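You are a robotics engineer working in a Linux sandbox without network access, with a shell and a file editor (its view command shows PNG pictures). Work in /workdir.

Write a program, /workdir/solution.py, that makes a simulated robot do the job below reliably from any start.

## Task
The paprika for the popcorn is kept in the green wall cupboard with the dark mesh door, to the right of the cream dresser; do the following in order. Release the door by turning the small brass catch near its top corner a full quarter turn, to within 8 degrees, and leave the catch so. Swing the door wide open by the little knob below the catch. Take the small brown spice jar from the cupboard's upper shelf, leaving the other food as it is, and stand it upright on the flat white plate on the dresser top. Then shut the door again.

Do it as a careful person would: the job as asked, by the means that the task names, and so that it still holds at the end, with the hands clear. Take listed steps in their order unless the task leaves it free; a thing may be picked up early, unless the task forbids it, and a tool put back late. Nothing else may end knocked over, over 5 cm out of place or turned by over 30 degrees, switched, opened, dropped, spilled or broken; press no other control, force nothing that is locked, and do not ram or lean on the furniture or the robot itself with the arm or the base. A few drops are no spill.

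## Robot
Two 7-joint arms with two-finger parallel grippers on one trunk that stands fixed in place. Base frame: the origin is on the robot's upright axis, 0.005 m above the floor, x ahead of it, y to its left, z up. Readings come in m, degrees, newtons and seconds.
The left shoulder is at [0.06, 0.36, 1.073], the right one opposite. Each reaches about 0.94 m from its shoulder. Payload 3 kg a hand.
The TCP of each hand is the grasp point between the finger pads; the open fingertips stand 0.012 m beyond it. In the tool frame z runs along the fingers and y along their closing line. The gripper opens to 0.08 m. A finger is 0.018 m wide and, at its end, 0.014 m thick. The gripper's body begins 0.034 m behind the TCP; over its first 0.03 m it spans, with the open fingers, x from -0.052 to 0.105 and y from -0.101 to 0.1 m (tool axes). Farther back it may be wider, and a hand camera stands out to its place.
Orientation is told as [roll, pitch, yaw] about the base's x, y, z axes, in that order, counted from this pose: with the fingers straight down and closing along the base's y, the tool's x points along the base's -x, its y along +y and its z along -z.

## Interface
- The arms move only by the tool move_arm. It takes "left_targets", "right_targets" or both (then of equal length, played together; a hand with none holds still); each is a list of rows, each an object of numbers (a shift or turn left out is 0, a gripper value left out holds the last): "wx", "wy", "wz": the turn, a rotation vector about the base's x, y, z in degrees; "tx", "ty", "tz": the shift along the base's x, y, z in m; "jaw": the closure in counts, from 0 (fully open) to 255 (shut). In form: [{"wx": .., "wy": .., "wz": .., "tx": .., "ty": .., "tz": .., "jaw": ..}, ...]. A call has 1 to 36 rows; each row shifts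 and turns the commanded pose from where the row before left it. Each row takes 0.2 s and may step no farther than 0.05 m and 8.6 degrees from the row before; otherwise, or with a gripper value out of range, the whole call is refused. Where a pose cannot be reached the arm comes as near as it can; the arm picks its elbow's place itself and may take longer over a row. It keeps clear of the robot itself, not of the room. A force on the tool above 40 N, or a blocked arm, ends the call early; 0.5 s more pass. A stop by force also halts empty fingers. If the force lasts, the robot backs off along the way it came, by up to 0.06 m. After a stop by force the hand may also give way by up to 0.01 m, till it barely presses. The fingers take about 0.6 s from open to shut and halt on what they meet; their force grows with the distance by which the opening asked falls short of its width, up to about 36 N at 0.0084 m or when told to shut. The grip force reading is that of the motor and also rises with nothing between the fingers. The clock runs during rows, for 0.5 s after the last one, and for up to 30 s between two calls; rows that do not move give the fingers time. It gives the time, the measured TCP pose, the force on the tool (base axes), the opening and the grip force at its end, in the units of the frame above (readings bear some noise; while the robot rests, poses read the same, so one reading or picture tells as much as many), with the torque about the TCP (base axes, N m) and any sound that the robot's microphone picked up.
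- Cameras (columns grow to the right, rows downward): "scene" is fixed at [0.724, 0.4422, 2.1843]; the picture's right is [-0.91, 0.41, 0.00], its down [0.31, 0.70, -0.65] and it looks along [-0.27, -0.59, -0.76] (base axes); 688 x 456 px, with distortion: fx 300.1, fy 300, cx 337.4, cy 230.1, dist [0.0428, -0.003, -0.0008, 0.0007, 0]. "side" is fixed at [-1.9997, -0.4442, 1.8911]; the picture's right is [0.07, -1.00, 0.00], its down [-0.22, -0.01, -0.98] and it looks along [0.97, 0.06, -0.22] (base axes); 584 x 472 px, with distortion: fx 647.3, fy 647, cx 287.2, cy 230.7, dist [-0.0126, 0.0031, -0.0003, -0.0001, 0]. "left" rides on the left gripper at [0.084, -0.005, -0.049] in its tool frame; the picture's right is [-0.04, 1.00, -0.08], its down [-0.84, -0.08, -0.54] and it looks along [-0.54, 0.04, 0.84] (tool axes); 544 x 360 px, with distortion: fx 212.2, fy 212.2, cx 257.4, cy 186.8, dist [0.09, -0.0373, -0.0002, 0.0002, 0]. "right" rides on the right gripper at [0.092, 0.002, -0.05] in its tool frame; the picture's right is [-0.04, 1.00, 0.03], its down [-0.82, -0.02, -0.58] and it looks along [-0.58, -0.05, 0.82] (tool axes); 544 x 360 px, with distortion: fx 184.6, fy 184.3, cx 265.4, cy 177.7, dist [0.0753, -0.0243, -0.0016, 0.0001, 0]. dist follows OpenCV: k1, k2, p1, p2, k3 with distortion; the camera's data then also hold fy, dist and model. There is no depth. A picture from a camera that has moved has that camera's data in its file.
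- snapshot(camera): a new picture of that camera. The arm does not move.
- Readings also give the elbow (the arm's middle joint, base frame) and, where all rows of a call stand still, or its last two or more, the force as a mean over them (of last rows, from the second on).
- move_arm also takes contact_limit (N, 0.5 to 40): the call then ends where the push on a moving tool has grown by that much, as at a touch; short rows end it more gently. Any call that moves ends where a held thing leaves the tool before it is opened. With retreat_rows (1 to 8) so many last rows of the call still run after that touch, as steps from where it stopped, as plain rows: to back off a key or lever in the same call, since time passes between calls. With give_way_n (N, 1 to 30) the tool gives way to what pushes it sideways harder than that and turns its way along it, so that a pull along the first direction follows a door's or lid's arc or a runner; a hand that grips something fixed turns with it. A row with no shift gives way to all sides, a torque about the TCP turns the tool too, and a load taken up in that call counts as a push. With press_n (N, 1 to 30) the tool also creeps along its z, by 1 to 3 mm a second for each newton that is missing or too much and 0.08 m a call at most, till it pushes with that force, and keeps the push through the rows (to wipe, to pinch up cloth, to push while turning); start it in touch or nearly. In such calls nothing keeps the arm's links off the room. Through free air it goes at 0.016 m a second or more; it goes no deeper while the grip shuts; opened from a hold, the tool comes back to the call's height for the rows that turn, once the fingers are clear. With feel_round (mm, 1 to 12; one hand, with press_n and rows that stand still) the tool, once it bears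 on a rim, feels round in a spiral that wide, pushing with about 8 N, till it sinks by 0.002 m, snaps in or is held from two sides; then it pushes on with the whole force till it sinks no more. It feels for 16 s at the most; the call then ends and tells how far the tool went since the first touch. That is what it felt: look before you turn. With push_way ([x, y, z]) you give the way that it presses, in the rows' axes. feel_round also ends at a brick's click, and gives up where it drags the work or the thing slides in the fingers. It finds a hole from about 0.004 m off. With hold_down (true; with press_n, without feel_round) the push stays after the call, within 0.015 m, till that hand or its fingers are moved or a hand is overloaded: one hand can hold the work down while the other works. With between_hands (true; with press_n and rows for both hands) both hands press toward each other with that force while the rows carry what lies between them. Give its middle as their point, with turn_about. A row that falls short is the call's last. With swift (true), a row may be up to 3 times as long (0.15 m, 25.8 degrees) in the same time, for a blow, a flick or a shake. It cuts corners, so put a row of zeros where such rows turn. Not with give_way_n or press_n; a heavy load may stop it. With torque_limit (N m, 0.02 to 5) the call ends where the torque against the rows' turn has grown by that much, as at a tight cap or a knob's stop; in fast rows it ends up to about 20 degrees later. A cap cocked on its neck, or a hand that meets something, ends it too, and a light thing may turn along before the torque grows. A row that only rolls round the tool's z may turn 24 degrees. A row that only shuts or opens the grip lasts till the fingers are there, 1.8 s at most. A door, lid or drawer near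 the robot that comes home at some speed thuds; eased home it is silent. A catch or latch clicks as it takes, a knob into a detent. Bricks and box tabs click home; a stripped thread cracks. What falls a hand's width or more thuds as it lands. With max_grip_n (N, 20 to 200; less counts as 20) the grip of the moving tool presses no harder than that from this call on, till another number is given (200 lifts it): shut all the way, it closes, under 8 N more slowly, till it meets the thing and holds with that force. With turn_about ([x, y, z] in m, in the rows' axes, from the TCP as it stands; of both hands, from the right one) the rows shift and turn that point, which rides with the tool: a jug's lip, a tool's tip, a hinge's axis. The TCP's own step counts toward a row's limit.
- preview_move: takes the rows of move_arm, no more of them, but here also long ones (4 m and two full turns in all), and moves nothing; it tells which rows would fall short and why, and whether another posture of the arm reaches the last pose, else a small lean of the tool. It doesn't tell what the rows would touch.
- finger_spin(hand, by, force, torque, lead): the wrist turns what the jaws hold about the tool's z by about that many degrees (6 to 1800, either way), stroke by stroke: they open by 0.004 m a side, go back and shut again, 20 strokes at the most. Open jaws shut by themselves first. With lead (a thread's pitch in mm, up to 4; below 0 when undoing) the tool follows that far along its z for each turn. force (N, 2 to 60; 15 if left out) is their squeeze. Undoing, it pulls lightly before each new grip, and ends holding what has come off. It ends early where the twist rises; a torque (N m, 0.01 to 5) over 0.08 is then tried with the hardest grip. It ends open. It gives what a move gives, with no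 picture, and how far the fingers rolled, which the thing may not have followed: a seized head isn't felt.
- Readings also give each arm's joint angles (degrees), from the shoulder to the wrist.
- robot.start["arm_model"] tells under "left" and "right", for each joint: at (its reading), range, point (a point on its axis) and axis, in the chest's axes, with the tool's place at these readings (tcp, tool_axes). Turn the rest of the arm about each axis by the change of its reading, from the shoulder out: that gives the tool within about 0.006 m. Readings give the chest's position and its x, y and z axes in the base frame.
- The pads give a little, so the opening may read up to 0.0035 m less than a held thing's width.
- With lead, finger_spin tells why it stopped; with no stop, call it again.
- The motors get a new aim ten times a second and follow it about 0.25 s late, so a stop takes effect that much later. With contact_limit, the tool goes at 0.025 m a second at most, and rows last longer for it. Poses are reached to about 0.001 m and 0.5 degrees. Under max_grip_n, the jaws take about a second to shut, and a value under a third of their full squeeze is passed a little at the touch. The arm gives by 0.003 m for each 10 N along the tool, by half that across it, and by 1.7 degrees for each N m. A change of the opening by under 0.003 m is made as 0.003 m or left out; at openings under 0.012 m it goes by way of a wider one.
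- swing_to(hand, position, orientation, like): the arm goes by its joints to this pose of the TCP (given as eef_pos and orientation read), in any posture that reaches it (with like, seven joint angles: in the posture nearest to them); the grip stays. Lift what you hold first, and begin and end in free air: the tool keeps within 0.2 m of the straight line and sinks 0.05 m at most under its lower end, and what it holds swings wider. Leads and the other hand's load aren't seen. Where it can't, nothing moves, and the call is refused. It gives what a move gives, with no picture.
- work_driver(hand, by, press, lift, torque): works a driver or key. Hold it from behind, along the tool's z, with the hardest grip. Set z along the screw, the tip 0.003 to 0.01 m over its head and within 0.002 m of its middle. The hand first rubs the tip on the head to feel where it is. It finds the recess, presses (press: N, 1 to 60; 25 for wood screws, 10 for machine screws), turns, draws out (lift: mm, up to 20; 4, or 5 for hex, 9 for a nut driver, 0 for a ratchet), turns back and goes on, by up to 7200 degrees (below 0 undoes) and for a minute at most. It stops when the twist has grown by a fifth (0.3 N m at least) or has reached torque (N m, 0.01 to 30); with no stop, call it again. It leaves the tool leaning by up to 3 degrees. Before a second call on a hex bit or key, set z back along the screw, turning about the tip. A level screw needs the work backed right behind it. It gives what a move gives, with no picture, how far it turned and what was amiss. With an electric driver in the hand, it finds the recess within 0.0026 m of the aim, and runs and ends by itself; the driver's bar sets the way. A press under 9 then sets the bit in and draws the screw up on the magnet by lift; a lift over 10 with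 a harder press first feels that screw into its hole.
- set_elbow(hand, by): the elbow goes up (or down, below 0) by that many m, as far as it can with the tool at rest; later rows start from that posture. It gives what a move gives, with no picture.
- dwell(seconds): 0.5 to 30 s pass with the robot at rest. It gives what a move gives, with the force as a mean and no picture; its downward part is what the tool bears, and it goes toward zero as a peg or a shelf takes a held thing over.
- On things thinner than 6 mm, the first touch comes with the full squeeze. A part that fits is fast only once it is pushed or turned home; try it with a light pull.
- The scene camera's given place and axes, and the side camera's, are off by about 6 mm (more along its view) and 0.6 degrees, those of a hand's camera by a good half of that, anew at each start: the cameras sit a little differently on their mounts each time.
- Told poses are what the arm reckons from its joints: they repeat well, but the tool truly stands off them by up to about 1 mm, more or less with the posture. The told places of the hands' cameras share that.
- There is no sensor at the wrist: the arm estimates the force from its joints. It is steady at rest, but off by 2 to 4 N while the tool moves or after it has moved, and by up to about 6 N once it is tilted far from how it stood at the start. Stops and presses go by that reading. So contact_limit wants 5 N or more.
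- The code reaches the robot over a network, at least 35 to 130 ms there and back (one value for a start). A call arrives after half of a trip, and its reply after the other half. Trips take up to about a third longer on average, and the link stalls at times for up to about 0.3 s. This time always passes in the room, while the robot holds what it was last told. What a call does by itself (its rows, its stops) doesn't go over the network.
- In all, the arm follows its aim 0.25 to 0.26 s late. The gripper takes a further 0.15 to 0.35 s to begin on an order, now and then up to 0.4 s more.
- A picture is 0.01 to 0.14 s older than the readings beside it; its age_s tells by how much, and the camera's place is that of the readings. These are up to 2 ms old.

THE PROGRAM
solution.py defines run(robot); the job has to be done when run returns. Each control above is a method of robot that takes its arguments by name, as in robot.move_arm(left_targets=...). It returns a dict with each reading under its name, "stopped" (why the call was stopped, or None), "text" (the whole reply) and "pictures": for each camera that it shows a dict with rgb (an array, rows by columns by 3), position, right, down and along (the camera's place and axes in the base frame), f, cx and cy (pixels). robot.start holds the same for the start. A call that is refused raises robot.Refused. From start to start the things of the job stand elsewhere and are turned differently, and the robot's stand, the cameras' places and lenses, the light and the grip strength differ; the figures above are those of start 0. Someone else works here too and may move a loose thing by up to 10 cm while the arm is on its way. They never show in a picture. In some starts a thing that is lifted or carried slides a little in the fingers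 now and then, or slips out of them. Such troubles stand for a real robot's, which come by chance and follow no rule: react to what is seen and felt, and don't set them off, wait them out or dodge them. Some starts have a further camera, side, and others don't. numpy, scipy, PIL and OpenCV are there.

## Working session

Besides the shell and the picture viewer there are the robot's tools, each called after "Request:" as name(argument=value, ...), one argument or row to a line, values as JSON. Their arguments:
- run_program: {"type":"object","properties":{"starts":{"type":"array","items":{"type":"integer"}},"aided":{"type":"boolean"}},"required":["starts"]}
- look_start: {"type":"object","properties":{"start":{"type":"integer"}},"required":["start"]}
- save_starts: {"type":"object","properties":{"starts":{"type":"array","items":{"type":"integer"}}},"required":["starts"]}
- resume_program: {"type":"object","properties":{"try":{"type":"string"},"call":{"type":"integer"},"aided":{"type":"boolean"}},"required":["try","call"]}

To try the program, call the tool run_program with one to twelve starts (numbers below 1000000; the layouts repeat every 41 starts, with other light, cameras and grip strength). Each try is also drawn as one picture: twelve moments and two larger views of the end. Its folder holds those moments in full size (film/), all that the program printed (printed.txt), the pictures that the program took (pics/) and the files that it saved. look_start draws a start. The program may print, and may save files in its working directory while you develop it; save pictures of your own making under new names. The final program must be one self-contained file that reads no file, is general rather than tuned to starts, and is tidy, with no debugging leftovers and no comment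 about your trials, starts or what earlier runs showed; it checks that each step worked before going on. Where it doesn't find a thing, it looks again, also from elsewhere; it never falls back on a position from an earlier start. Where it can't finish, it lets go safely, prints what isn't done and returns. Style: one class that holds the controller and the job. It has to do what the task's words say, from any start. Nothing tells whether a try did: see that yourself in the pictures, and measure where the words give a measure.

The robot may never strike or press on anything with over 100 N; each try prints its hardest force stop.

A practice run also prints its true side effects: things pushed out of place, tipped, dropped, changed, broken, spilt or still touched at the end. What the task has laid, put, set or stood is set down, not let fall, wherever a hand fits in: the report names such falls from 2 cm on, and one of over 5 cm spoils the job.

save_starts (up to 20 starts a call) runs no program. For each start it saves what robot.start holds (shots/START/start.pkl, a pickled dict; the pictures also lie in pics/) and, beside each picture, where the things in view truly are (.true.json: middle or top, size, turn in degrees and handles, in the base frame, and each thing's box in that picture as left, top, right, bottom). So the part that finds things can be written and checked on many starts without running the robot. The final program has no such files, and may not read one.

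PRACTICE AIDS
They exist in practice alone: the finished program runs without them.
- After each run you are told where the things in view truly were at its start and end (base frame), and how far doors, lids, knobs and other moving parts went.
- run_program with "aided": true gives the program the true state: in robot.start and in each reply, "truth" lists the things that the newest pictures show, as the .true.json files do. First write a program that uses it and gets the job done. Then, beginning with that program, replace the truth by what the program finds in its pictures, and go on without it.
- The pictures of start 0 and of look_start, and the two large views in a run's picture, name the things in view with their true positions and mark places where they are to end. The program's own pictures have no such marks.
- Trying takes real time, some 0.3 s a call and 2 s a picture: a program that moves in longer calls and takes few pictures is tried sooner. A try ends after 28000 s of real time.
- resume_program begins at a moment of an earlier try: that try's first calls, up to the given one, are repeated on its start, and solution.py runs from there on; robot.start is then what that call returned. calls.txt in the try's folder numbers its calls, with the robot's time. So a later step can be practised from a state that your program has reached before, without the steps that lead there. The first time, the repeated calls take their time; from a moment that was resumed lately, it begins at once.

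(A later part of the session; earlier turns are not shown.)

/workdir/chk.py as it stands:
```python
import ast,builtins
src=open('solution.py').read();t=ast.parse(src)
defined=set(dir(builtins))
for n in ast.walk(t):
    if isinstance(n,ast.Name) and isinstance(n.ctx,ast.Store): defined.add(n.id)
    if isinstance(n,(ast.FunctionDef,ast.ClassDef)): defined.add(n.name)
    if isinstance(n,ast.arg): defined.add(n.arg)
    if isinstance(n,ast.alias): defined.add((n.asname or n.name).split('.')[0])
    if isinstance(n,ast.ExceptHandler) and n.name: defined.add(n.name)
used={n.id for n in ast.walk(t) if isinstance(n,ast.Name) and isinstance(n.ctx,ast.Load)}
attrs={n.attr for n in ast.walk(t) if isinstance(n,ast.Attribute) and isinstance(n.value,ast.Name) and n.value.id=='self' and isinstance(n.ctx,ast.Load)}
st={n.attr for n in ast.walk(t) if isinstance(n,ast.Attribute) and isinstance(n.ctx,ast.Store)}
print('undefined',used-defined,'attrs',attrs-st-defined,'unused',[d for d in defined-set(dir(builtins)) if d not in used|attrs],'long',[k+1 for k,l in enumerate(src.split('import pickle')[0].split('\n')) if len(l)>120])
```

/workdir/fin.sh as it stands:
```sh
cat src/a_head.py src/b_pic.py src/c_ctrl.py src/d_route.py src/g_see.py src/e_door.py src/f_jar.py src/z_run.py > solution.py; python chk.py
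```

```bash
cd /workdir && export OMP_NUM_THREADS=1 OPENBLAS_NUM_THREADS=1 && sh fin.sh && cp solution.py final_v5.py && sed -n 1,620p solution.py
```

```text
undefined set() attrs set() unused ['run', '_', '__init__'] long []
"""Fetch the spice jar from the mesh-door wall cupboard and stand it on the plate.

The right arm does the job and its hand camera finds the things. The open door stands
just in front of the shoulder, so every move is checked on a model of the whole arm.

Cupboard frame: origin at the foot of the door's hinge, x along the shut door, y out
into the room, z up. Lengths are in m, joint angles in rad, other angles in degrees.
"""
import cv2
import numpy as np
from scipy import ndimage, optimize, special
from scipy.spatial.transform import Rotation

# The arm: (offset, length, twist sign) per joint, and how readings map to these angles.
SHOULDER = np.array([0.06, -0.36, 1.073])
LINKS = [(0, 0, 0), (0, 0, -1), (0, .316, 1), (.0825, 0, 1), (-.0825, .384, -1), (0, 0, 1), (.088, 0, 1)]
JOINT_SIGN = np.array([1, 1, 1, -1, 1, -1, 1.0])
JOINT_ZERO = np.radians([0, 0, 0, 0, 0, 180, 180])
JOINT_REACH = np.array([.6, .6, .45, .45, .22, .24, .12])    # m of sweep for each rad
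TOOL_LENGTH = 0.207
ELBOW_STEP, ELBOW_SLACK = 0.09, 0.005                        # set_elbow's steps, and how near it has to come
LEAST_LIFT = 0.025                                           # m of rise for each rad, for set_elbow to be sure
MOUNT_PLAY = np.array([.004, .004, .005, .006, .006, .006])  # how far the hand's camera may sit off
MISHAPS = "leant on", "was blocked", "passed its limit", "left the tool", "thud", "crash"
FINGERS_DOWN = np.diag([-1.0, 1.0, -1.0])
UP = np.array([0, 0, 1.0])
RED, YELLOW = np.array([1, -1, 0.0]), np.array([1, 0, -1.0])  # hues, as mixes of the colours' logarithms

# The arm's bulk as capsules: (frame, one end, other end, radius). Frame 7 is the tool's.
BULK = [
    (0, (0, 0, 0), (0, -.078, 0), .057), (0, (0, -.02, -.07), (0, 0, -.16), .07),
    (1, (0, 0, 0), (0, -.2, 0), .063), (1, (0, 0, .08), (0, -.15, .012), .057),
    (2, (0, 0, -.11), (0, 0, -.07), .058), (2, (.02, .003, -.055), (.0825, .01, 0), .056),
    (2, (.02, .016, -.075), (.0825, .062, 0), .056),
    (3, (0, 0, .01), (-.0625, .055, .003), .056), (3, (0, 0, .062), (-.0625, .078, .016), .056),
    (3, (-.0825, .07, 0), (-.0825, .11, 0), .056),
    (4, (0, 0, -.245), (0, 0, -.215), .056), (4, (0, .025, -.2), (0, .045, -.18), .048),
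    (4, (.012, .07, -.15), (.016, .098, -.03), .029), (4, (-.012, .07, -.15), (-.016, .098, -.03), .029),
    (4, (0, .055, 0), (0, .083, 0), .051),
    (5, (0, 0, -.025), (0, 0, .01), .049), (5, (.03, 0, .01), (.06, 0, .008), .048),
    (5, (.045, .022, 0), (.045, .022, 0), .045), (5, (.088, .044, 0), (.088, -.07, 0), .045),
    (7, (0, -.04, -.125), (0, -.072, -.123), .026),
    (7, (-.009, -.089, -.046), (-.009, .089, -.046), .013), (7, (.009, -.089, -.046), (.009, .089, -.046), .013),
    (7, (0, -.04, -.08), (0, .04, -.08), .028),
    (7, (0, -.092, -.06), (0, -.093, -.094), .012), (7, (0, .092, -.06), (0, .093, -.094), .012),
    (7, (0, -.062, -.076), (0, -.082, -.08), .024), (7, (0, .062, -.076), (0, .08, -.08), .024),
    (7, (-.041, -.011, -.055), (-.041, .011, -.055), .013), (7, (-.041, -.011, -.071), (-.041, .011, -.071), .013),
    (7, (.04, 0, -.09), (.065, 0, -.078), .01), (7, (.09, -.008, -.065), (.09, .008, -.065), .019),
]
# One shut finger as balls (x, y, z, radius) in the tool frame.
FINGER = np.array([[-.003, .008, .005, .009], [.003, .008, .005, .009], [0, .009, -.006, .01],
                   [0, .012, -.018, .012], [0, .015, -.03, .014]])

# The robot's own stand, mast, head and left arm, as boxes in the base frame.
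ROBOT_BOXES = np.array([
    [[-.26, -.52, .00], [.18, .52, .75]], [[-.25, -.08, .70], [-.10, .08, 1.6]],
    [[-.23, -.14, 1.47], [-.05, .07, 1.62]], [[-.02, .23, .70], [.20, .49, 1.52]],
    [[.20, .23, 1.29], [.63, .49, 1.60]]])

# Until the cupboard is found, the arm keeps out of this space ahead and to the right.
UNSEEN_BOXES = np.array([[[-1, -2, 0], [2, -.66, 3]], [[.72, -2, 0], [2, 2, 3]], [[.35, -2, 0], [2, 2, 1.12]]])

# The cupboard and its fittings, in the cupboard frame.
DOOR_WIDTH, DOOR_HEIGHT, DOOR_THICK = 0.392, 0.44, 0.018
DOOR_WIDE = 105
KNOB = np.array([0.372, 0.021, 0.12])
KNOB_BACK = 0.05
CATCH = np.array([0.407, 0.021, 0.30])
CATCH_DONE = 83
SHELF_TOP = 0.228
DOOR_BOX = np.array([[[0, -DOOR_THICK, 0], [DOOR_WIDTH, 0, DOOR_HEIGHT]]])
KNOB_BOX = np.array([[[.36, 0, .108], [.384, .027, .132]]])
CATCH_BOX = np.array([[[.395, -.02, .29], [.42, .032, .346]]])
CASE_BOXES = np.array([
    [[-.002, -.052, 0], [.025, -.02, .44]], [[-.002, -.32, 0], [.011, -.02, .44]],
    [[.39, -.052, 0], [.42, -.02, .44]], [[.404, -.32, 0], [.42, -.02, .44]],
    [[0, -.32, .423], [.42, -.02, .442]], [[0, -.32, .213], [.42, -.02, SHELF_TOP]],
    [[0, -.32, -.002], [.42, -.02, .12]], [[-2, -.6, -1.3], [1, -.29, 2]]])
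# Edges as (start, end, way into the green): the shut door's outline, its mesh's, and the post beside it.
DOOR_EDGES = np.array([
    [[-.0007, -.001, .02], [-.0007, -.001, .42], [1, 0, 0]], [[.02, -.001, .001], [.37, -.001, .001], [0, 0, 1]],
    [[.02, -.001, .4395], [.37, -.001, .4395], [0, 0, -1]], [[.392, -.001, .02], [.392, -.001, .42], [-1, 0, 0]]])
MESH_EDGES = np.array([
    [[.037, 0, .05], [.037, 0, .39], [-1, 0, 0]], [[.355, 0, .05], [.355, 0, .39], [1, 0, 0]],
    [[.05, 0, .037], [.342, 0, .037], [0, 0, -1]], [[.05, 0, .403], [.342, 0, .403], [0, 0, 1]]])
POST_EDGE = np.array([[.4193, -.021, .02], [.4193, -.021, .42], [-1, 0, 0]])
# The sides and the end of the catch's bar, on its front face, from the middle of the catch.
CATCH_EDGES = np.array([
    [[-.022, -.01, .0078], [-.043, -.01, .0078], [0, 0, -1]],
    [[-.022, -.01, -.0078], [-.043, -.01, -.0078], [0, 0, 1]],
    [[-.0462, -.01, -.006], [-.0462, -.01, .006], [1, 0, 0]]])
CATCH_THICK = 0.008
SHELF_CELL = 0.005
SHELF_GRID = np.mgrid[0:83, 0:59].transpose(1, 2, 0) * [SHELF_CELL, -SHELF_CELL]
FOOD_RADIUS = 0.023
JAR_RADII, JAR_HEIGHT = np.array([0.018, 0.024]), 3.7       # the height is in radii
PLATE_RANGE = [0.28, 0.66, -0.323, 0.108], [0.68, 1.05, -0.317, 0.119]    # the rim's middle and radius
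PLATE_DEPTH = 0.016
JAR_MATCH, PLATE_MATCH = 0.5, 0.55
# Kinds of grasp, the best first: how far the hand may be askew (a sine), aside of the jar's axis,
# short of it and up the jar (a share of its height), and how much room round the arm is enough.
GRASPS = [(0.02, 2e-4, 0.005, 0.66, 0.012), (0.1, 0.005, 0.005, 0.66, 0.009), (0.3, 0.005, 0.005, 0.66, 0.005),
          (0.3, 0.012, 0.006, 0.75, 0.004), (0.5, 0.013, 0.005, 0.75, 0.003), (0.5, 0.016, 0.007, 0.8, 0.003)]
LEAST_ROOM = 0.001                                           # with less in the model, the real arm may touch
PAD_SKEW = 0.1                                               # the pads soon square up a jar that is more askew
SHELF_RANGE = [0.02, -0.28], [0.4, -0.025]

# Places for the hand's camera, as (eye, target): the first ones in the base frame, the rest in the cupboard's.
DRAWN_IN = np.array([0.25, -0.53, 1.3])
WALL_VIEWS = np.array([[[.46, -.34, 1.44], [.46, -.8, 1.36]], [[.36, -.26, 1.5], [.38, -.8, 1.36]],
                       [[.56, -.26, 1.4], [.56, -.8, 1.34]], [[.46, -.42, 1.44], [.46, -.8, 1.38]]])
DOOR_VIEW = np.array([[.12, .28, .38], [.24, 0, .18]])
ROLLED_VIEW = np.array([[.22, .27, .26], [.28, 0, .22]])
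SWING_VIEWS = np.array([[[.2, .55, .25], [.25, .1, .15]], [[-.2, .45, .55], [.05, .3, .2]],
                        [[.05, .65, .3], [.1, .2, .15]]])
SHELF_VIEWS = np.array([[[.3, .15, .39], [.22, -.15, .22]], [[.16, .14, .39], [.16, -.15, .22]],
                        [[.24, .08, .39], [.18, -.17, .22]], [[.13, .09, .37], [.2, -.17, .22]],
                        [[.27, .2, .37], [.2, -.15, .22]]])
CATCH_VIEW = np.array([[.36, .19, .33], [.39, 0, .25]])

# Space that the arm keeps out of, in the cupboard frame: wall shelves, the dresser and
# what stands on it, the worktop, the window shutter and the sideboard.
ROOM_BOXES = np.array([
    [[.575, .06, .07], [.9, 2, .30]], [[.565, .06, .43], [.9, 2, .75]], [[.77, -.4, -1.3], [.9, 2, 2]],
    [[.28, .13, -1.3], [.9, 1.05, -.338]], [[.15, 1.04, -1.3], [.9, 2, -.29]],
    [[.38, .19, -.4], [.64, .45, -.125]], [[.32, .45, -.4], [.52, .655, -.26]],
    [[.545, .45, -.4], [.76, .88, -.06]], [[-.55, -.3, .04], [-.04, .03, .9]],
    [[-1.5, -.3, -1.3], [-.02, .2, -.2]], [[-1.5, -.3, -.3], [-.55, .15, .06]]])


def unit(v):
    v = np.asarray(v, float)
    return v / np.linalg.norm(v, axis=-1, keepdims=True)


def turn(axis, degrees):
    """Rotation matrix about 'x', 'y' or 'z'; a stack of them for an array of angles."""
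    vector = np.asarray(degrees, float)[..., None] * np.eye(3)["xyz".index(axis)]
    return Rotation.from_rotvec(vector, degrees=True).as_matrix()


def axes_of(z, x):
    """Orthonormal axes with this z, and x as near to the given one as can be."""
    y, z = np.broadcast_arrays(unit(np.cross(z, x)), unit(z))
    return np.stack([np.cross(y, z), y, z], -1)


def turn_between(start, end):
    return Rotation.from_matrix(end @ np.swapaxes(start, -1, -2)).as_rotvec()


def box_distance(points, boxes):
    """Signed distance from each point to the nearest of some axis-aligned boxes."""
    x, y, z = (np.ascontiguousarray(points[..., k]) for k in range(3))
    nearest = np.full(x.shape, np.inf)
    for middle, half in zip(boxes.mean(1), (boxes[:, 1] - boxes[:, 0]) / 2):
        a, b, c = (np.abs(v - m) - h for v, m, h in zip((x, y, z), middle, half))
        outside = np.sqrt(np.maximum(a, 0) ** 2 + np.maximum(b, 0) ** 2 + np.maximum(c, 0) ** 2)
        nearest = np.minimum(nearest, outside + np.minimum(np.maximum(np.maximum(a, b), c), 0))
    return nearest


def arm_frames(q):
    """Origins (n, 8, 3) and axes (n, 8, 3, 3) of the seven joints and the tool."""
    q = np.atleast_2d(q) * JOINT_SIGN + JOINT_ZERO
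    origins, axes = np.empty((len(q), 8, 3)), np.empty((len(q), 8, 3, 3))
    point, (x, y, z) = SHOULDER, np.eye(3)
    for k, (offset, length, twist) in enumerate(LINKS):
        if twist:
            y, z = twist * z, -twist * y
        point = point + offset * x + length * z
        cos, sin = np.cos(q[:, k:k + 1]), np.sin(q[:, k:k + 1])
        x, y = cos * x + sin * y, cos * y - sin * x
        origins[:, k], axes[:, k, :, 0], axes[:, k, :, 1], axes[:, k, :, 2] = point, x, y, z
    origins[:, 7], axes[:, 7] = point + TOOL_LENGTH * z, axes[:, 6]
    return origins, axes


def tool_poses(q):
    origins, axes = arm_frames(q)
    return origins[:, 7], axes[:, 7]


def jacobian(origins, axes):
    joints = axes[:, :7, :, 2] * JOINT_SIGN[:, None]
    return np.concatenate([np.cross(joints, origins[:, 7:] - origins[:, :7]), joints], 2).transpose(0, 2, 1)


def self_motion(q):
    """For each posture: the joint motion that leaves the tool at rest, how fast it lifts
    the elbow, and how far the arm is from a singularity."""
    origins, axes = arm_frames(q)
    _, gains, directions = np.linalg.svd(jacobian(origins, axes))
    lift = np.cross(axes[:, :3, :, 2], origins[:, 3:4] - origins[:, :3])[..., 2]
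    return directions[:, -1], (lift * directions[:, -1, :3]).sum(1), gains[:, -1]


def sweep(change):
    """About how far the arm's parts move for a change of the joints."""
    return np.linalg.norm(change * JOINT_REACH, axis=-1)


def chain_of_balls(start, end, radius):
    """Rows of (x, y, z, radius) that fill a capsule."""
    count = int(np.ceil(np.linalg.norm(np.subtract(end, start)) / np.sqrt(0.02 * radius))) + 1
    return np.c_[np.linspace(start, end, count), np.full(count, radius)]


def cylinder_distance(points, jar):
    """Signed distance from points to a jar (x, y, radius, height) that stands on the shelf."""
    aside = np.linalg.norm(points[..., :2] - jar[:2], axis=-1) - jar[2]
    above = points[..., 2] - SHELF_TOP - jar[3]
    return np.hypot(np.maximum(aside, 0), np.maximum(above, 0)) + np.minimum(np.maximum(aside, above), 0)


def least(terms, count, bound):
    """Minimise the first column of terms(rows of unknowns) from zero on, keeping the others positive."""
    def slopes(x):
        key = x.tobytes()
        if key not in known:
            values = terms(np.vstack([x, x + 1e-5 * np.eye(count)]))
            known[key] = values[0], (values[1:] - values[0]).T / 1e-5
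        return known[key]

    known = {}
    rule = {"type": "ineq", "fun": lambda x: slopes(x)[0][1:], "jac": lambda x: slopes(x)[1][1:]}
    optimize.minimize(lambda x: 10 * slopes(x)[0][0], np.zeros(count), jac=lambda x: 10 * slopes(x)[1][0],
                      method="SLSQP", bounds=[(-bound, bound)] * count, constraints=rule,
                      options={"maxiter": 60, "ftol": 2e-5})
    best = min(known, key=lambda key: known[key][0][0] - 5 * min(0, known[key][0][1:].min()))
    return np.frombuffer(best), known[best][0][0] if known[best][0][1:].min() > -1e-3 else np.inf


def crowding(distances, enough):
    """A smooth cost for the least of each row of distances: flat where that is enough, steep where it is tight."""
    tight = special.logsumexp(-distances / 0.002, axis=1)
    return 0.002 * (np.logaddexp(tight, -enough / 0.002) + 4 * np.logaddexp(tight, -3))


# A view is a picture's dict with its colours as floats and its camera's axes as a matrix.

def project(view, points):
    """Pixels of base-frame points, and whether each lies in the picture."""
    local = (points - view["position"]) @ view["axes"]
    x, y = np.moveaxis(local[..., :2] / np.maximum(local[..., 2:], 1e-4), -1, 0)
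    k1, k2, p1, p2, k3 = view["dist"]
    r = x * x + y * y
    bulge = 1 + r * (k1 + r * (k2 + r * k3))
    u = view["cx"] + view["f"] * (x * bulge + 2 * p1 * x * y + p2 * (r + 2 * x * x))
    v = view["cy"] + view["fy"] * (y * bulge + 2 * p2 * x * y + p1 * (r + 2 * y * y))
    rows, columns = view["rgb"].shape[:2]
    unfolded = (r < 12) & (1 + r * (3 * k1 + 5 * k2 * r) > 0.3)
    return np.stack([u, v], -1), unfolded & (u > 2) & (v > 2) & (u < columns - 3) & (v < rows - 3)


def past_hand(view, points):
    """Whether the camera sees each point past its own hand's fingers and palm."""
    clear = np.ones(points.shape[:-1], bool)
    if "hand" not in view:
        return clear
    position, rotation, gap = view["hand"]
    eye, local = (view["position"] - position) @ rotation, (points - position) @ rotation
    for face in (0.012, -0.012):
        share = (eye[0] - face) / np.maximum(eye[0] - local[..., 0], 1e-6)
        _, y, z = np.moveaxis(eye + share[..., None] * (local - eye), -1, 0)
        out = np.abs(y) - gap / 2
        finger = (z < 0.016) & (out > -0.003) & (out < 0.028 - 0.6 * z)
        clear &= (share > 1) | ~(finger | (z < -0.022))
    return clear


def sample(image, pixels):
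    """An image's values between its pixels."""
    u, v = (np.clip(pixels[..., k], 0, image.shape[1 - k] - 1.001) for k in (0, 1))
    column, row = u.astype(int), v.astype(int)
    u, v = (u - column)[..., None], (v - row)[..., None]
    return ((image[row, column] * (1 - u) + image[row, column + 1] * u) * (1 - v)
            + (image[row + 1, column] * (1 - u) + image[row + 1, column + 1] * u) * v)
< truncated lines 280-355 >
... inward, reach):
    """Where the green paint ends, across a line of points, looking so many pixels each way.

    A wide search goes by hue alone, which shadows don't change. Gives the pixels found, the
    line's normals there, each point's weight and whether it is in view.
    """
    pixels, seen = project(view, line)
    along = unit(np.gradient(pixels, axis=0) + 1e-9)
    normals = along[:, ::-1] * [1, -1]
    normals *= np.sign(((project(view, line + 0.002 * inward)[0] - pixels) * normals).sum(1))[:, None]
    offsets = np.arange(-reach, reach + 0.01, 0.1)
    across = pixels[:, None] + offsets[:, None] * normals[:, None]
    image, mix = (view["log"], -50 * RED) if reach > 3 else (view["rgb"], [-0.5, 1, 0])
    profile = np.mean([sample(image, across + k * along[:, None]) for k in range(-3, 4)], 0) @ mix
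    slope = ndimage.gaussian_filter1d(profile, 8, axis=1, order=1, mode="nearest")
    best = slope.argmax(1)
    seen &= past_hand(view, line)
    weight = (seen & (best > 4) & (best < len(offsets) - 5)) * np.clip(slope.max(1) / 0.3, 0, 1)
    return pixels + offsets[best, None] * normals, normals, weight, seen


class PaprikaJob:
    """The controller of the right arm, its perception and the steps of the job."""

    def __init__(self, robot):
        self.robot = robot
        self.rng = np.random.default_rng(0)
        self.low, self.high = np.radians(robot.start["arm_model"]["right"]["range"]).T
        self.reading = robot.start
        self.aim = self.pose()
        chains = [chain_of_balls(*capsule) for _, *capsule in BULK]
        self.balls = np.vstack(chains)
        self.ball_frame = np.repeat([capsule[0] for capsule in BULK], [len(c) for c in chains])
        near, far = np.meshgrid(self.ball_frame, self.ball_frame, indexing="ij")
        may_meet = (near <= 1) & (far >= 5) | (near <= 4) & (far == 7)
        self.ball_pairs = np.where(may_meet, self.balls[:, 3] + self.balls[:, 3:], -np.inf)
        self.hinge = self.axes = None      # the cupboard frame, once found
        self.door_views = []               # the views of the shut door that it is fitted to
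        self.door = 0.0                    # the door's opening angle
        self.food = None                   # for each cell of the shelf, how far the other food is
        self.jar = None                    # (x, y, radius, height) while the jar stands on the shelf
        self.jar_size = None               # (radius, height) of the jar, once gripped
        self.room = ROOM_BOXES             # the space to keep out of, with the jar once that is set down
        self.grasp = None                  # the posture in which the hand took the jar
        self.dead_ends = np.zeros((0, 3))  # the shoulder's angles in grasps that no way led to
        self.held = None                   # (foot, axis) of the held jar, tool frame
        self.load = np.zeros((0, 4))       # balls round the held jar, tool frame
        picture, (position, rotation) = robot.start["pictures"]["right"], self.pose()
        self.camera = ((picture["position"] - position) @ rotation,
                       rotation.T @ np.column_stack([picture["right"], picture["down"], picture["along"]]))
        self.mount = np.zeros(6)           # the camera's shift and turn from where it is told to be
        self.scene_error = np.zeros(3)     # how far off the scene camera sees the plate

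    # ---------------------------------------------------------------- readings and moves

    def pose(self, hand="right"):
        rotation = Rotation.from_euler("xyz", self.reading[hand + "_orientation"], degrees=True)
        return np.array(self.reading[hand + "_eef_pos"]), rotation.as_matrix() @ FINGERS_DOWN

    def joints(self):
        return np.radians(self.reading["right_joint angles"])

    def gap(self):
        return self.reading["right_finger_gap"]

    def note(self, reading):
        """Keep a reply's readings, and pass on any mishap that it tells of."""
        self.reading = reading
        for line in reading["text"].splitlines():
            if any(words in line for words in MISHAPS):
                print(f"At {reading['time_s']:.0f} s: {line}")

    def play(self, poses, step=0.03, degrees=6.0, **options):
        """Move the tool straight from pose to pose. Tells whether it got to the last one."""
        rows = []
        for position, rotation in poses:
            shift, twist = position - self.aim[0], np.degrees(turn_between(self.aim[1], rotation))
            count = int(max(np.linalg.norm(shift) / step, np.linalg.norm(twist) / degrees)) + 1
            values = (np.r_[shift, twist] / count).tolist()
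            rows += [dict(zip(("tx", "ty", "tz", "wx", "wy", "wz"), values))] * count
            self.aim = position, rotation
        for first in range(0, len(rows), 36):
            self.note(self.robot.move_arm(right_targets=rows[first:first + 36], **options))
            if self.reading["stopped"]:
                break
        position, rotation = self.pose()
        arrived = (not self.reading["stopped"] and np.linalg.norm(position - self.aim[0]) < 0.012
                   and np.linalg.norm(turn_between(rotation, self.aim[1])) < 0.1)
        if not arrived:
            self.aim = position, rotation
        return arrived

    def shift(self, by, step=0.02, **options):
        return self.play([(self.aim[0] + by, self.aim[1])], step, **options)

    def set_gap(self, gap):
        jaw = int(round(255 * (1 - np.clip(gap / 0.08, 0, 1))))
        self.note(self.robot.move_arm(right_targets=[{"jaw": jaw}, {"tx": 0}, {"tx": 0}]))

    def set_elbow_like(self, q, needed):
        """Swing the elbow towards its place in this posture, as far as it has the room. Tells whether it went freely.

        The height asked for is that of a whole step, or the elbow might reach it the long way round.
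        """
        swing, pose = [self.joints()], tool_poses(self.joints())
        for _ in range(20):
            (idle,), (lift,), _ = self_motion(swing[-1])
            rest = idle @ (q - swing[-1])
            (stepped,), _ = self.solve(swing[-1] + idle * np.sign(rest) * ELBOW_STEP, *pose, 3)
            if abs(rest) < 0.52 * ELBOW_STEP or abs(lift) < LEAST_LIFT or self.clearance(stepped)[0] < needed:
                break
            swing.append(stepped)
        if len(swing) == 1:
            return True
        rises = np.diff(arm_frames(swing)[0][:, 3, 2])
        by = rises.sum() + np.sign(rises[-1]) * max(0, ELBOW_SLACK - abs(rises[-1]) / 2)
        self.note(self.robot.set_elbow(hand="right", by=float(by)))
        self.aim = self.pose()
        return not self.reading["stopped"]

    # ---------------------------------------------------------------- the arm's model

    def to_base(self, points):
        return self.hinge + np.asarray(points) @ self.axes.T

    def to_cupboard(self, points):
        return (points - self.hinge) @ self.axes

    def solve(self, q, position, rotation, rounds):
        """Least-motion inverse kinematics, as the arm itself follows rows. Gives (q, reached)."""
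        q = np.atleast_2d(q)
        for left in range(rounds, -1, -1):
            origins, axes = arm_frames(q)
            error = np.c_[position - origins[:, 7], turn_between(axes[:, 7], rotation)]
            if left:
                slope = jacobian(origins, axes)
                across = slope.transpose(0, 2, 1)
                change = (across @ np.linalg.solve(slope @ across + 1e-4 * np.eye(6), error[..., None]))[..., 0]
                change /= np.maximum(1, np.abs(change).max(1, keepdims=True) / 0.4)
                q = np.clip(q + change, self.low, self.high)
        return q, np.linalg.norm(error, axis=1) < 1e-3

    def postures(self, positions, rotations, seeds):
        """Many postures for each of some tool poses. Gives them and each one's pose number."""
        positions = np.broadcast_to(positions, (len(rotations), 3))
        which = np.repeat(np.arange(len(positions)), seeds)
        q = self.rng.uniform(self.low, self.high, (len(which), 7))
        q[::seeds] = self.joints()
        q, reached = self.solve(q, positions[which], rotations[which], 25)
        return q[reached], which[reached]

    def bulk(self, q, working=False):
        """Centres (postures, balls, 3) and radii of the balls that fill the arm, its fingers and their load."""
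        origins, axes = arm_frames(q)
        finger = FINGER + [0, self.gap() / 2, 0, 0]
        carried = np.zeros((0, 4)) if working else np.vstack([finger, finger * [1, -1, 1, 1], self.load])
        balls = np.vstack([self.balls, carried])
        frame = np.r_[self.ball_frame, np.full(len(carried), 7)]
        return origins[:, frame] + np.einsum("nsij,sj->nsi", axes[:, frame], balls[:, :3]), balls[:, 3]

    def from_case(self, points, radii):
        """How far the arm's balls are from the cupboard and its contents.

        In there the hand is placed more exactly than the links, so its distances count double.
        """
        nearest = box_distance(points, CASE_BOXES) - radii
        if self.food is not None:
            inside = np.clip(points[..., :2], SHELF_GRID[0, -1], SHELF_GRID[-1, 0])
            aside = ndimage.map_coordinates(self.food, np.abs(inside).transpose(2, 0, 1) / SHELF_CELL, order=1)
            aside += np.linalg.norm(points[..., :2] - inside, axis=-1)
            above = points[..., 2] - SHELF_TOP - FOOD_RADIUS
            nearest = np.minimum(nearest, np.hypot(aside, above) - FOOD_RADIUS - radii)
            nearest[:, np.sum(self.ball_frame < 7):] *= 2
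        if self.jar is not None:
            nearest = np.minimum(nearest, 4 * (cylinder_distance(points, self.jar) - radii))
        return nearest

    def distances(self, q, door=None, working=False):
        """How far each part of the arm is from all that it must not touch, for each posture.

        While working, the fingers and the fittings that they take are left out.
        """
        q = np.atleast_2d(q)
        points, radii = self.bulk(q, working)
        nearest = box_distance(points, ROBOT_BOXES) - radii
        if self.hinge is None:
            nearest = np.minimum(nearest, box_distance(points, UNSEEN_BOXES) - radii)
        else:
            local = self.to_cupboard(points)
            on_door = local @ turn("z", self.door if door is None else door)
            parts = [(local, self.room), (on_door, DOOR_BOX)]
            if not working:
                parts += [(local, CATCH_BOX), (on_door, KNOB_BOX)]
            outside = np.min([box_distance(*part) for part in parts], 0) - radii
            nearest = np.min([nearest, outside, self.from_case(local, radii)], 0)
        upper, lower = np.flatnonzero(self.ball_frame <= 4)[::2], np.flatnonzero(self.ball_frame >= 5)
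        a, b = points[:, upper], points[:, lower]
        apart = np.sqrt(np.abs((a * a).sum(2)[:, :, None] + (b * b).sum(2)[:, None] - 2 * a @ b.transpose(0, 2, 1)))
        itself = (apart - self.ball_pairs[np.ix_(upper, lower)]).min((1, 2))
        limits = 0.4 * np.minimum(q - self.low, self.high - q)
        stretch = 0.4 * (q[:, 3] - np.radians(35))
        upright = np.ones(len(q)) if self.held is None else 0.3 * (tool_poses(q)[1][:, 2] @ self.held[1] - 0.7)
        return np.c_[nearest, itself, limits, stretch, upright]

    def strain(self, q):
        """A cost for joints near their limits, where the arm shifts its elbow by itself."""
        return 0.15 * (np.maximum(0, 0.45 - np.minimum(q - self.low, self.high - q)) ** 2).sum(1)

    def clearance(self, q, **state):
        q = np.atleast_2d(q)
        return np.concatenate([self.distances(q[k:k + 200], **state).min(1) for k in range(0, len(q), 200)] + [[]])

    def trace(self, q, poses, states, floor=0.0):
        """Follow tool poses from many postures at once.

        Gives the least clearance so far at each pose, (poses, postures), and the last postures.
        """
        q, worst, history = q.copy(), np.full(len(q), np.inf), []
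        for (position, rotation), state in zip(poses, states):
            live = np.flatnonzero(worst > floor)
            if len(live):
                moved, reached = self.solve(q[live], np.broadcast_to(position, (len(q), 3))[live],
                                            np.broadcast_to(rotation, (len(q), 3, 3))[live], 4)
                reached &= np.abs(moved - q[live]).max(1) < 0.35
                worst[live] = np.minimum(worst[live], np.where(reached, self.clearance(moved, **state), -1))
                q[live] = moved
            history.append(worst.copy())
        return np.array(history), q

    def rehearse(self, move, low, high, rounds, enough=0.04):
        """Breed the free choices of a move, and its postures, for the most room all along it.

        move(choices) gives the tool poses and the state at each. Gives the best choices, their
        postures at the first and the last pose, and the least clearance up to each pose.
        """
        choices = self.rng.uniform(low, high, (800, len(low)))
        q, which = self.postures(*move(choices)[0][0], 4)
        choices, kept = choices[which], None
        if not len(q):
            return choices, q, q, np.zeros((0, 1))
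        for generation in range(rounds):
            room, last = self.trace(q, *move(choices), -0.02)
            pool = choices, q, last, room.T
            if kept:
                pool = [np.concatenate(pair) for pair in zip(kept, pool)]
            score = np.clip(pool[3], -0.02, enough + 0.01)
            best = np.argsort(-score[:, -1] - 0.3 * score.mean(1))[:40]
            kept = [part[best] for part in pool]
            if not len(best) or kept[3][:, -1].min() > enough:
                break
            first, second, third = self.rng.integers(len(best), size=(3, 300))
            spread = self.rng.uniform(0.1, 1, (300, 1)) * 0.93 ** generation
            jitter = self.rng.normal(0, 0.1, (300, len(low))) * np.subtract(high, low)
            choices = np.clip(kept[0][first] + spread * (jitter + kept[0][second] - kept[0][third]), low, high)
            q, reached = self.solve(self.rng.normal(kept[1][first], 0.3 * spread), *move(choices)[0][0], 10)
            choices, q = np.vstack([kept[0][0], choices[reached]]), np.vstack([kept[1][0], q[reached]])
        return kept

    # ---------------------------------------------------------------- ways through free air
    # A way is an array of rows: seven joint angles, then 1 where the step to them is made
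    # by set_elbow and 0 where it is made by the least joint motion, as move_arm makes it.

    def steer(self, starts, ends, needed, steps=70):
        """Head from each start for its end until something is too near. Gives ways and arrivals."""
        q, count = starts.copy(), len(starts)
        ways, length = np.zeros((count, steps, 8)), np.zeros(count, int)
        arrived, by_elbow, live = np.zeros(count, bool), np.zeros(count, bool), np.arange(count)
```

```bash
cd /workdir && cat runs/072_start39/printed.txt | tail -40; ls runs/072_start39
```

```text
  53 move_ [15] t130.7 p[0.6355,-0.0678,1.388] q[-83,-51,70,78,36,74,-78] F[0.1,-0.5,-0.7] T[0.17,0.11,-0.27] g0.0796 [90.0, 105.0]
  54 move_ [17] t134.8 p[0.5713,-0.5226,1.4562] q[-111,-62,57,94,9,66,-97] F[-0.2,0.3,0.4] T[0.45,0.13,0.16] g0.0796 [90.0, 105.0]
  55 move_ [14] t138.2 p[0.5474,-0.6953,1.4944] q[-137,-64,63,88,-15,54,-114] F[-0.1,0.7,0.4] T[0.45,0.23,0.37] g0.0796 [90.0, 105.0]
  56 move_ [1] t139.0 p[0.5479,-0.6956,1.494] q[-137,-64,64,88,-15,54,-114] F[-0.4,1,0.6] T[0.45,0.24,0.43] g0.0796 [90.0, 105.0]
  58 move_ [5] t140.7 p[0.4234,-0.7012,1.492] q[-115,-60,47,121,-18,23,-120] F[0.5,0.8,0.5] T[0.54,0.13,0.37] g0.0796 [90.0, 105.0]
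fit_jar [ 0.0463 -0.1515  0.0215  0.7385]
spot_jar [ 0.0463 -0.1515  0.0215]
Not done: stand the jar on the plate (the arm can't reach the jar without touching the cupboard).
  60 move_ [3] t148.3 p[0.4232,-0.7016,1.4922] q[-115,-60,47,121,-18,23,-120] F[0.7,-0.8,0.3] T[0.48,0.1,0.28] g0.0796 [90.0, 105.0]
  61 move_ [3] t149.9 p[0.4232,-0.7016,1.4922] q[-115,-60,47,121,-18,23,-120] F[0.7,-0.9,0.3] T[0.47,0.08,0.29] g0.0546 [90.0, 105.0]
find_way 2.4
  62 move_ [15] t159.1 p[0.3101,-0.3381,1.6976] q[-101,-71,25,85,-7,74,-113] F[-1.5,-0.5,-1.2] T[0.23,0.3,0.48] g0.0546 [90.0, 105.0]
  63 set_e [0.0405143294850514] t160.4 p[0.3101,-0.338,1.6976] q[-83,-61,34,84,-30,79,-100] F[0.1,-1,0.0] T[0.38,0.23,0.23] g0.0546 [90.0, 105.0]
  64 move_ [14] t163.8 p[-0.0684,-0.4145,1.6878] q[-97,-60,1,90,-41,87,-83] F[-0.4,-0.1,0.8] T[0.47,-0.16,0.35] g0.0546 [90.0, 105.0]
  65 move_ [13] t167.2 p[-0.2003,-0.4146,1.4438] q[-107,-76,-16,126,-36,83,-43] F[-0.5,-0.3,-0.2] T[0.36,0.05,0.1] g0.0546 [90.0, 105.0]
  66 move_ [13] t170.5 p[-0.0083,-0.5099,1.1922] q[-101,-54,-24,144,11,118,-27] F[2.2,-0.6,-1.3] T[0.19,0.07,-0.25] g0.0546 [90.0, 105.0]
  67 move_ [13] t173.8 p[0.1077,-0.443,1.3139] q[-86,-50,-26,146,52,149,-22] F[2.5,-0.6,-0.5] T[0.38,-0.13,-0.29] g0.0546 [90.0, 105.0]
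door_angle [105.5    0.91] 105.0
  69 move_ [7,12] t177.8 p[0.1549,-0.4259,1.3141] q[-89,-55,-18,152,60,146,-19] F[1.6,1.5,-1.1] T[0.38,-0.15,-0.41] g0.0546 [90.0, 105.0]
  70 move_ [3] t179.3 p[0.1549,-0.426,1.3141] q[-89,-55,-18,152,60,146,-19] F[1.8,1.3,-0.7] T[0.49,-0.15,-0.37] g0.0257 [90.0, 105.0]
  71 move_ [9] t181.7 p[0.2694,-0.4102,1.314] q[-99,-78,0,166,90,131,0] F[1.1,3.2,-0.5] T[0.47,-0.18,-0.29] g0.0257 [90.0, 87.2]
  72 move_ [9] t184.1 p[0.3834,-0.4302,1.3136] q[-85,-88,23,167,112,94,8] F[2.1,1.4,-2.1] T[0.6,-0.04,-0.2] g0.0257 [90.0, 69.4]
  73 move_ [9] t186.6 p[0.4858,-0.4838,1.3137] q[-87,-80,43,154,128,67,8] F[0.3,2.5,-1.9] T[0.09,0.15,-0.37] g0.0257 [90.0, 51.6]
  74 move_ [8] t188.8 p[0.5593,-0.5559,1.3138] q[-102,-76,57,139,136,50,11] F[2.5,3.2,-0.8] T[0.45,0.42,-0.4] g0.0257 [90.0, 35.8]
  75 move_ [8] t190.9 p[0.6104,-0.6455,1.3139] q[-120,-74,68,122,137,34,19] F[3.8,3.7,-2.2] T[0.07,-0.3,-0.32] g0.0257 [90.0, 20.0]
  76 move_ [8] t193.2 p[0.635,-0.7461,1.3136] q[-139,-73,76,104,127,19,32] F[6,1.5,-3.0] T[0.61,-0.02,0.02] g0.0257 [90.0, 4.1]
  77 move_ [14,18] t196.5 p[0.6368,-0.7729,1.3138] q[-144,-71,80,98,118,13,40] F[0.7,17.9,-3.3] T[0.21,0.02,-0.03] g0.0257 [90.0, -0.0] heard: click
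  78 move_ [3] t199.0 p[0.6368,-0.7728,1.3138] q[-144,-71,80,99,118,13,40] F[0.4,0.8,-3.4] T[0.26,0.08,-0.06] g0.0546 [90.0, -0.0]
  79 move_ [3] t200.3 p[0.606,-0.7399,1.3159] q[-136,-71,77,107,120,13,37] F[0,1.3,-1.6] T[0.35,0.22,-0.01] g0.0546 [90.0, -0.0]
door_angle [-0.7   0.66] 0.0
find_way 0.8
  81 move_ [4] t203.8 p[0.6438,-0.6793,1.3559] q[-130,-70,71,107,100,24,29] F[-0.5,-1.6,-2.6] T[0.15,-0.1,0.12] g0.0546 [90.0, -0.0]
  82 set_e [0.013823023376236643] t204.7 p[0.6438,-0.6795,1.356] q[-129,-67,73,107,98,21,28] F[0,-0.5,-0.7] T[0.25,-0.02,0.07] g0.0546 [90.0, -0.0]
  83 move_ [27] t210.7 p[0.6388,-0.6777,1.4003] q[-134,-76,66,103,60,26,-49] F[-0.6,0.1,-1.1] T[0.29,0.23,0.3] g0.0546 [90.0, -0.0]
  84 move_ [26] t216.5 p[0.6339,-0.6694,1.4413] q[-137,-79,62,101,14,25,-124] F[-0.7,0.1,-1.1] T[0.34,0.01,0.45] g0.0546 [90.0, -0.0]
  85 move_ [1] t217.3 p[0.6341,-0.6692,1.441] q[-137,-79,62,101,14,25,-124] F[-0.6,0,-1.4] T[0.34,0.05,0.45] g0.0546 [90.0, -0.0]
catch_angle [84.    0.86]
  87 move_ [5] t219.1 p[0.5566,-0.5669,1.4404] q[-118,-86,56,119,14,27,-130] F[-0.8,0.1,-0.5] T[0.49,0.07,0.5] g0.0546 [90.0, -0.0]
cpu 31.42375492
                                                                                                                                                                                                                                                                                                                                                                                                                                                                                                                                                                                                                                                                                                                                                                                                                                                                                                                                                                                                                                                                                                                                                                                                                                                                                               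                                                                                                                                                                                                                                                                                                                                                                                                                                                                                                                                                                                                                                                                                                                                                                                                                                                                                                                                                                                                                                                                                                                                                                                                                                                                                                     
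calls.txt
film
film.png
log.pkl
pics
printed.txt
snap00V.pkl
snap01V.pkl
snap02V.pkl
snap03C.pkl
snap04C.pkl
snap05A.pkl
snap06A.pkl
snap07S.pkl
snap08S.pkl
snap09A.pkl
snap10A.pkl
snap11W.pkl
solution.py
```

```bash
cd /workdir && cat src/f_jar.py src/z_run.py; cat q49.py
```

```text
    # ---------------------------------------------------------------- taking the jar

    def plan_grasp(self, askew, offset, shy, high, like):
        """The postures with most room that hold the jar with this leeway, near a given posture if there is one."""
        radius, height = self.jar[2:]

        def terms(q):
            position, rotation = tool_poses(q)
            position, rotation = self.to_cupboard(position), self.axes.T @ rotation
            ahead = unit(np.cross(UP, rotation[:, :, 1]))[:, :2]
            to_jar = self.jar[:2] - position[:, :2]
            short, aside = (to_jar * ahead).sum(1), (to_jar * rotation[:, :2, 1]).sum(1)
            steep, roll = -rotation[:, 2, 2], rotation[:, 2, 1]
            level = position[:, 2] - 0.003 * steep - SHELF_TOP
            cost = crowding(self.distances(q), 0.024) + self.strain(q) + 0.0015 * short / shy
            cost += 0.02 * (steep - 0.4) ** 2 + 0.01 * roll ** 2 + 4 * (level - 0.55 * height) ** 2
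            return np.c_[cost, short, shy - short, offset - aside, offset + aside, 0.05 * (askew - roll),
                         0.05 * (askew + roll), level - 0.4 * height, high * height - level]

        yaw, pitch = self.rng.uniform([-70, -10], [50, 45], (600, 2)).T
        rotations = self.axes @ turn("z", yaw) @ turn("x", pitch) @ axes_of([0, -1, 0], [0, 0, 1])
        middle = self.to_base(np.r_[self.jar[:2], SHELF_TOP + 0.7 * height])
        q = self.postures(middle - 0.01 * rotations[:, :, 2], rotations, 4)[0] if like is None else like[None]
        q = q[(np.abs(q[:, None, :3] - self.dead_ends).max(2) > 1).all(1)]
        q = q[np.argsort(-self.clearance(q))]
        grasps = []
        while len(q) and len(grasps) < 10:
            change, cost = least(lambda changes: terms(q[0] + changes), 7, 1.0)
            grasps.append((cost, q[0] + change))
            q = q[np.abs(q - q[0]).max(1) > 0.6]
        grasps.sort(key=lambda grasp: grasp[0] + 0.002 * sweep(grasp[1] - self.joints()))
        return [q for cost, q in grasps if np.isfinite(cost)]

    def way_out(self, q):
        """Postures that draw the hand out of the cupboard, each step into the most room, by rows alone."""
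        def from_jar(q):
            points, radii = self.bulk(q)
            return cylinder_distance(self.to_cupboard(points), self.jar) - radii

        def terms(changes):
            q = way[-1] + changes @ free
            position, rotation = tool_poses(q)
            step = (position - before[0]) @ self.axes
            tilt = ((rotation[:, 2] - upright) ** 2).sum(1)
            cost = crowding(self.distances(q), 0.05) + self.strain(q) + 0.03 * tilt
            cost += 0.25 * (changes ** 2).sum(1) + 4 * (step ** 2).sum(1)
            rules = [] if self.jar is None else [from_jar(q) - beside]
            return np.column_stack([cost - 0.15 * step[:, 1], step[:, 1] - 0.006, *rules])

        way, upright = [q], tool_poses(q)[1][0, 2]
        beside = None if self.jar is None else np.minimum(from_jar(q), 0.015) - 0.001
        while len(way) < 60:
            before = tool_poses(way[-1])
            if self.to_cupboard(before[0])[0, 1] > 0.05:
                break
            free = np.linalg.svd(jacobian(*arm_frames(way[-1]))[0])[2][:6]
            change, _ = least(terms, 6, 0.08)
            way.append(self.solve(way[-1], *tool_poses(way[-1] + change @ free), 5)[0][0])
        return np.array(way)

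    def plan_way_in(self, like=None):
        """Postures from before the cupboard to the grasp. The hand is set askew only where it must be."""
        best, most = None, LEAST_ROOM
        for *leeway, enough in GRASPS:
            for q in self.plan_grasp(*leeway, like)[:3]:
                if self.clearance(q)[0] > most + 0.0005:
                    way = self.way_out(q)[::-1]
                    if self.clearance(way).min() > most + 0.0005:
                        best, most = way, self.clearance(way).min()
                if most > enough:
                    return best
        if best is None:
            raise RuntimeError("the arm can't reach the jar without touching the cupboard")
        return best

    def thread(self, way):
        """Creep along a narrow way of postures, step by step where it is tight. Tells whether it got through.

        The elbow is set right where it strays, and no step is made that would bring the real posture too near.
        """
        room, first = self.clearance(way), 0
        while first < len(way) - 1:
            end = first + (4 if room[first:first + 4].min() > 0.015 else 2)
            poses = list(zip(*tool_poses(way[first + 1:end])))
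            planned = room[first:end].min()
            needed = min(np.clip(planned - 0.002, LEAST_ROOM, 0.002), planned - 0.0005)
            if not (self.set_elbow_like(way[first], needed) and self.row_room(poses) >= needed
                    and self.play(poses, 0.02, contact_limit=12)):
                return False
            first = end - 1
        return True

    def hold(self, foot, axis):
        """Note how the jar sits in the hand, by its foot and axis in the tool frame."""
        radius, height = self.jar_size
        ring = turn("z", np.arange(0, 360, 45))[:, :, 0] * (radius - 0.006)
        rims = np.vstack([ring + [0, 0, 0.007], ring + [0, 0, height - 0.007]])
        core = np.linspace([0, 0, radius, radius], [0, 0, height - radius, radius], 3)
        self.load = np.vstack([np.c_[rims, np.full(len(rims), 0.007)], core])
        self.load[:, :3] = foot + self.load[:, :3] @ axes_of(axis, [0, 1, 0]).T
        self.held = foot, axis

    def let_go(self):
        self.set_gap(0.08)
        self.held, self.load = None, np.zeros((0, 4))

    def holding(self):
        return self.gap() > 1.4 * self.jar_size[0]

    def back_out(self):
        for _ in range(10):
            if self.held is not None and not self.holding():
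                self.let_go()
            if self.thread(self.way_out(self.joints())):
                return
        raise RuntimeError("the hand is held up in the cupboard")

    def join(self, way):
        """Get onto a way: straight across where there is room, else at its outer end. Gives its rest, or None."""
        ahead = min(sweep(way - self.joints()).argmin() + 1, len(way) - 1)
        link = np.linspace(self.joints(), way[ahead], int(sweep(way[ahead] - self.joints()) / 0.04) + 2)
        if len(link) < 6 and self.clearance(link[1:]).min() > 0.8 * self.clearance(way).min():
            return np.vstack([link[:-1], way[ahead:]])
        self.back_out()
        try:
            self.travel(way[:1])
        except RuntimeError:
            self.dead_ends = np.vstack([self.dead_ends, way[-1, :3]])
            return None
        return way

    def reach_jar(self):
        """Bring the open fingers round the jar, looking three times on the way. Tells whether they got there."""
        self.grasp = None
        for distance in (1.0, 0.08, 0.04, 0.0):
            way = self.join(self.plan_way_in(self.grasp))
            if way is None:
                return False
            self.grasp, (positions, _) = way[-1], tool_poses(way)
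            count = np.sum(np.linalg.norm(positions - positions[-1], axis=1) >= distance)
            if not self.thread(way[:max(count, 1)]) or distance and not self.see_jar():
                return False
        return True

    def take_jar(self):
        """One go at the jar. Tells whether the hand is out of the cupboard with it."""
        self.let_go()
        self.survey_shelf()
        if self.reach_jar():
            self.grip_jar()
        self.back_out()
        if self.held is None:
            return False
        foot, axis = self.held
        squared = unit(np.clip(axis, [-1, -PAD_SKEW, -1], [1, PAD_SKEW, 1]))
        self.hold(foot + (foot @ axis) * (squared - axis), squared)
        return True

    def grip_jar(self):
        """Shut the fingers, and lift the jar if it is between them."""
        position, rotation = self.pose()
        foot, axis = (self.jar_foot() - position) @ rotation, rotation[2]
        ahead = unit(np.cross(axis, [0, 1, 0]))
        self.jar_size = self.jar[2:]
        self.set_gap(0)
        if self.holding():
            self.hold((foot @ ahead) * ahead + (foot @ axis) * axis, axis)
            self.jar = None
            self.lift_jar()
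        else:
            self.let_go()

    def lift_jar(self):
        """Raise the jar clear of the shelf, by less where the arm has little room."""
        poses = [(self.aim[0] + up * UP, self.aim[1]) for up in (0, 0.002, 0.005, 0.01, 0.015)]
        room = self.trace(self.joints()[None], poses, [{"working": True}] * len(poses), -1)[0][:, 0]
        self.play([poses[max(1, np.sum(room > min(0.7 * room[0], 0.012)) - 1)]], contact_limit=12)

    def put_back(self):
        """Stand the jar on the shelf again, by the way that it came."""
        position, rotation = tool_poses(self.grasp)
        way = self.way_out(self.solve(self.grasp, position + 0.012 * UP, rotation, 5)[0][0])[::-1]
        self.travel(way[:1])
        if self.thread(way):
            self.lower_jar(self.hinge[2] + SHELF_TOP)
            self.let_go()
        self.back_out()

    # ---------------------------------------------------------------- standing it on the plate

    def over(self, spot, heading, height):
        """The tool's pose that holds the jar upright with its foot so high over a spot."""
        rotation = self.axes @ turn("z", heading) @ axes_of(self.held[1], UP).T
        return spot + height * UP - rotation @ self.held[0], rotation

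    def carry_to(self, spot):
        """Carry the jar, about upright and by a short way, to over a spot. Gives the hand's heading there."""
        headings = self.rng.uniform(-50, 90, 600)
        q, which = self.postures(*self.over(spot, headings, 0.09), 6)
        poses = [self.over(spot, headings[which], height) for height in (0.09, 0.05, 0.02)]
        room = self.trace(q, poses, [{"working": True}] * len(poses))[0][-1]
        best = np.argsort(sweep(q - self.joints()) - 40 * np.minimum(room, 0.025) - 5 * np.minimum(room, 0.04))[:40]
        best = best[room[best] > 0.008]
        return headings[which[best[self.travel(q[best])]]]

    def see_held_jar(self):
        """Note how far the jar has slid in the fingers. Its swing counts by how far the lid stands above them."""
        (old_foot, old_axis), (foot, axis, match) = self.held, self.fit_held_jar(self.look())
        if match > 0.35:
            slid = old_foot + (foot @ axis - old_foot @ old_axis) * old_axis
            trust = np.clip(30 * (self.jar_size[1] + foot @ axis - 0.012), 0, 0.5)
            self.hold(slid + trust * (foot - slid), unit(old_axis + trust * (axis - old_axis)))

    def lower_jar(self, level):
        """Lower the jar slowly until it is borne, about at this level. Tells whether it is."""
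        for limit in (5, 6, 8):
            position, rotation = self.pose()
            touched = not self.shift((level - 0.015 - (position + rotation @ self.held[0])[2]) * UP, 0.001,
                                     contact_limit=limit)
            position, rotation = self.pose()
            if touched and (position + rotation @ self.held[0])[2] < level + 0.01:
                break
        return touched

    def stand_jar(self):
        """Stand the jar on the plate, following the plate if that is moved. Tells whether it stands there."""
        def still_there():
            seen = self.find_plate()
            if not self.holding() or seen is None or np.linalg.norm(seen - plate) > 0.03:
                return False
            plate[:] = (plate + seen) / 2
            return True

        for _ in range(5):
            plate = self.find_plate()
            if not self.holding():
                return False
            if plate is None:
                self.carry_to(self.to_base(np.mean(PLATE_RANGE, 0)[:3] + 0.1 * UP))
                continue
            heading = self.carry_to(plate)
            if not still_there():
                continue
            self.see_held_jar()
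            self.play([self.over(plate, heading, 0.05)], 0.015)
            self.play([self.over(plate, heading, 0.03)], 0.01, contact_limit=8)
            if still_there() and self.lower_jar(plate[2]) and still_there():
                self.leave_jar(plate)
                return True
            self.play([self.over(plate, heading, 0.09)], 0.015)
        raise RuntimeError("the plate wasn't found at rest")

    def leave_jar(self, plate):
        """Let go, see that the jar stands upright on the plate, and take the hand up and away from it."""
        self.let_go()
        self.shift(-0.07 * self.aim[1][:, 2] + 0.03 * UP, 0.01)
        low, high = self.to_cupboard(plate) + np.array([[-0.04, -0.04, 0], [0.04, 0.04, self.jar_size[1]]])
        self.room = np.vstack([ROOM_BOXES, [[low, high]]])
        for _ in range(3):
            if self.spot_jar([self.look()], low[:2] - 0.01, high[:2] + 0.01, low[2]) is not None:
                self.go_to(self.aim[0] + 0.1 * UP, self.aim[1])
                self.room[-1, :, :2] += [[-0.06], [0.06]]
                return
            self.go_to(self.aim[0] - 0.04 * self.aim[1][:, 2], self.aim[1])
        raise RuntimeError("the jar was set down but isn't seen upright on the plate")

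    def move_jar(self):
        for _ in range(6):
            if self.take_jar() and self.stand_jar():
                return
        raise RuntimeError("the jar couldn't be taken")

    # ---------------------------------------------------------------- the job

    def shut_door(self):
        if self.food is not None:
            self.back_out()
        if self.held is not None and self.holding():
            self.put_back()
        if self.held is not None and self.holding():
            raise RuntimeError("the hand still holds the jar")
        self.let_go()
        self.food = self.jar = None
        self.swing_door(0, 0.8)

    def withdraw(self):
        """See that the catch stands as it was left, and take the hand well clear."""
        for view in self.look_from(*self.to_base(CATCH_VIEW)):
            angle, match = self.catch_angle(view)
            if match > 0.6 and angle < CATCH_DONE:
                self.release_door(angle)
        self.go_to(self.aim[0] + self.axes @ [-0.08, 0.1, 0], self.aim[1])

    def attempt(self, name, step):
        try:
            step()
        except (RuntimeError, self.robot.Refused) as trouble:
            print(f"Not done: {name} ({trouble}).")
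            return False
        return True

    def run(self):
        opening = [("find the cupboard", self.find_cupboard), ("turn the catch", self.release_door),
                   ("open the door", lambda: self.swing_door(DOOR_WIDE, 5))]
        if all(self.attempt(*step) for step in opening):
            self.attempt("stand the jar on the plate", self.move_jar)
        else:
            print("Not done: the steps after that one.")
        if self.hinge is not None and self.attempt("shut the door", self.shut_door):
            self.attempt("end with the catch turned and the hand clear", self.withdraw)


def run(robot):
    PaprikaJob(robot).run()
from lay import *
j=job('start39');j.hinge,j.axes=j.true;j.food=np.ones(SHELF_GRID.shape[:2]);j.door=105
c=j.to_cupboard(np.array([0.306,-0.937,1.462]));print(c)
j.jar=np.r_[c[:2],.0215,.08]
for *lee,en in GRASPS[3:]:
    print(lee,[(j.clearance(q)[0].round(4),j.clearance(j.way_out(q)).min().round(4),np.degrees(q).round().tolist()) for q in j.plan_grasp(*lee,None)[:2]])
```

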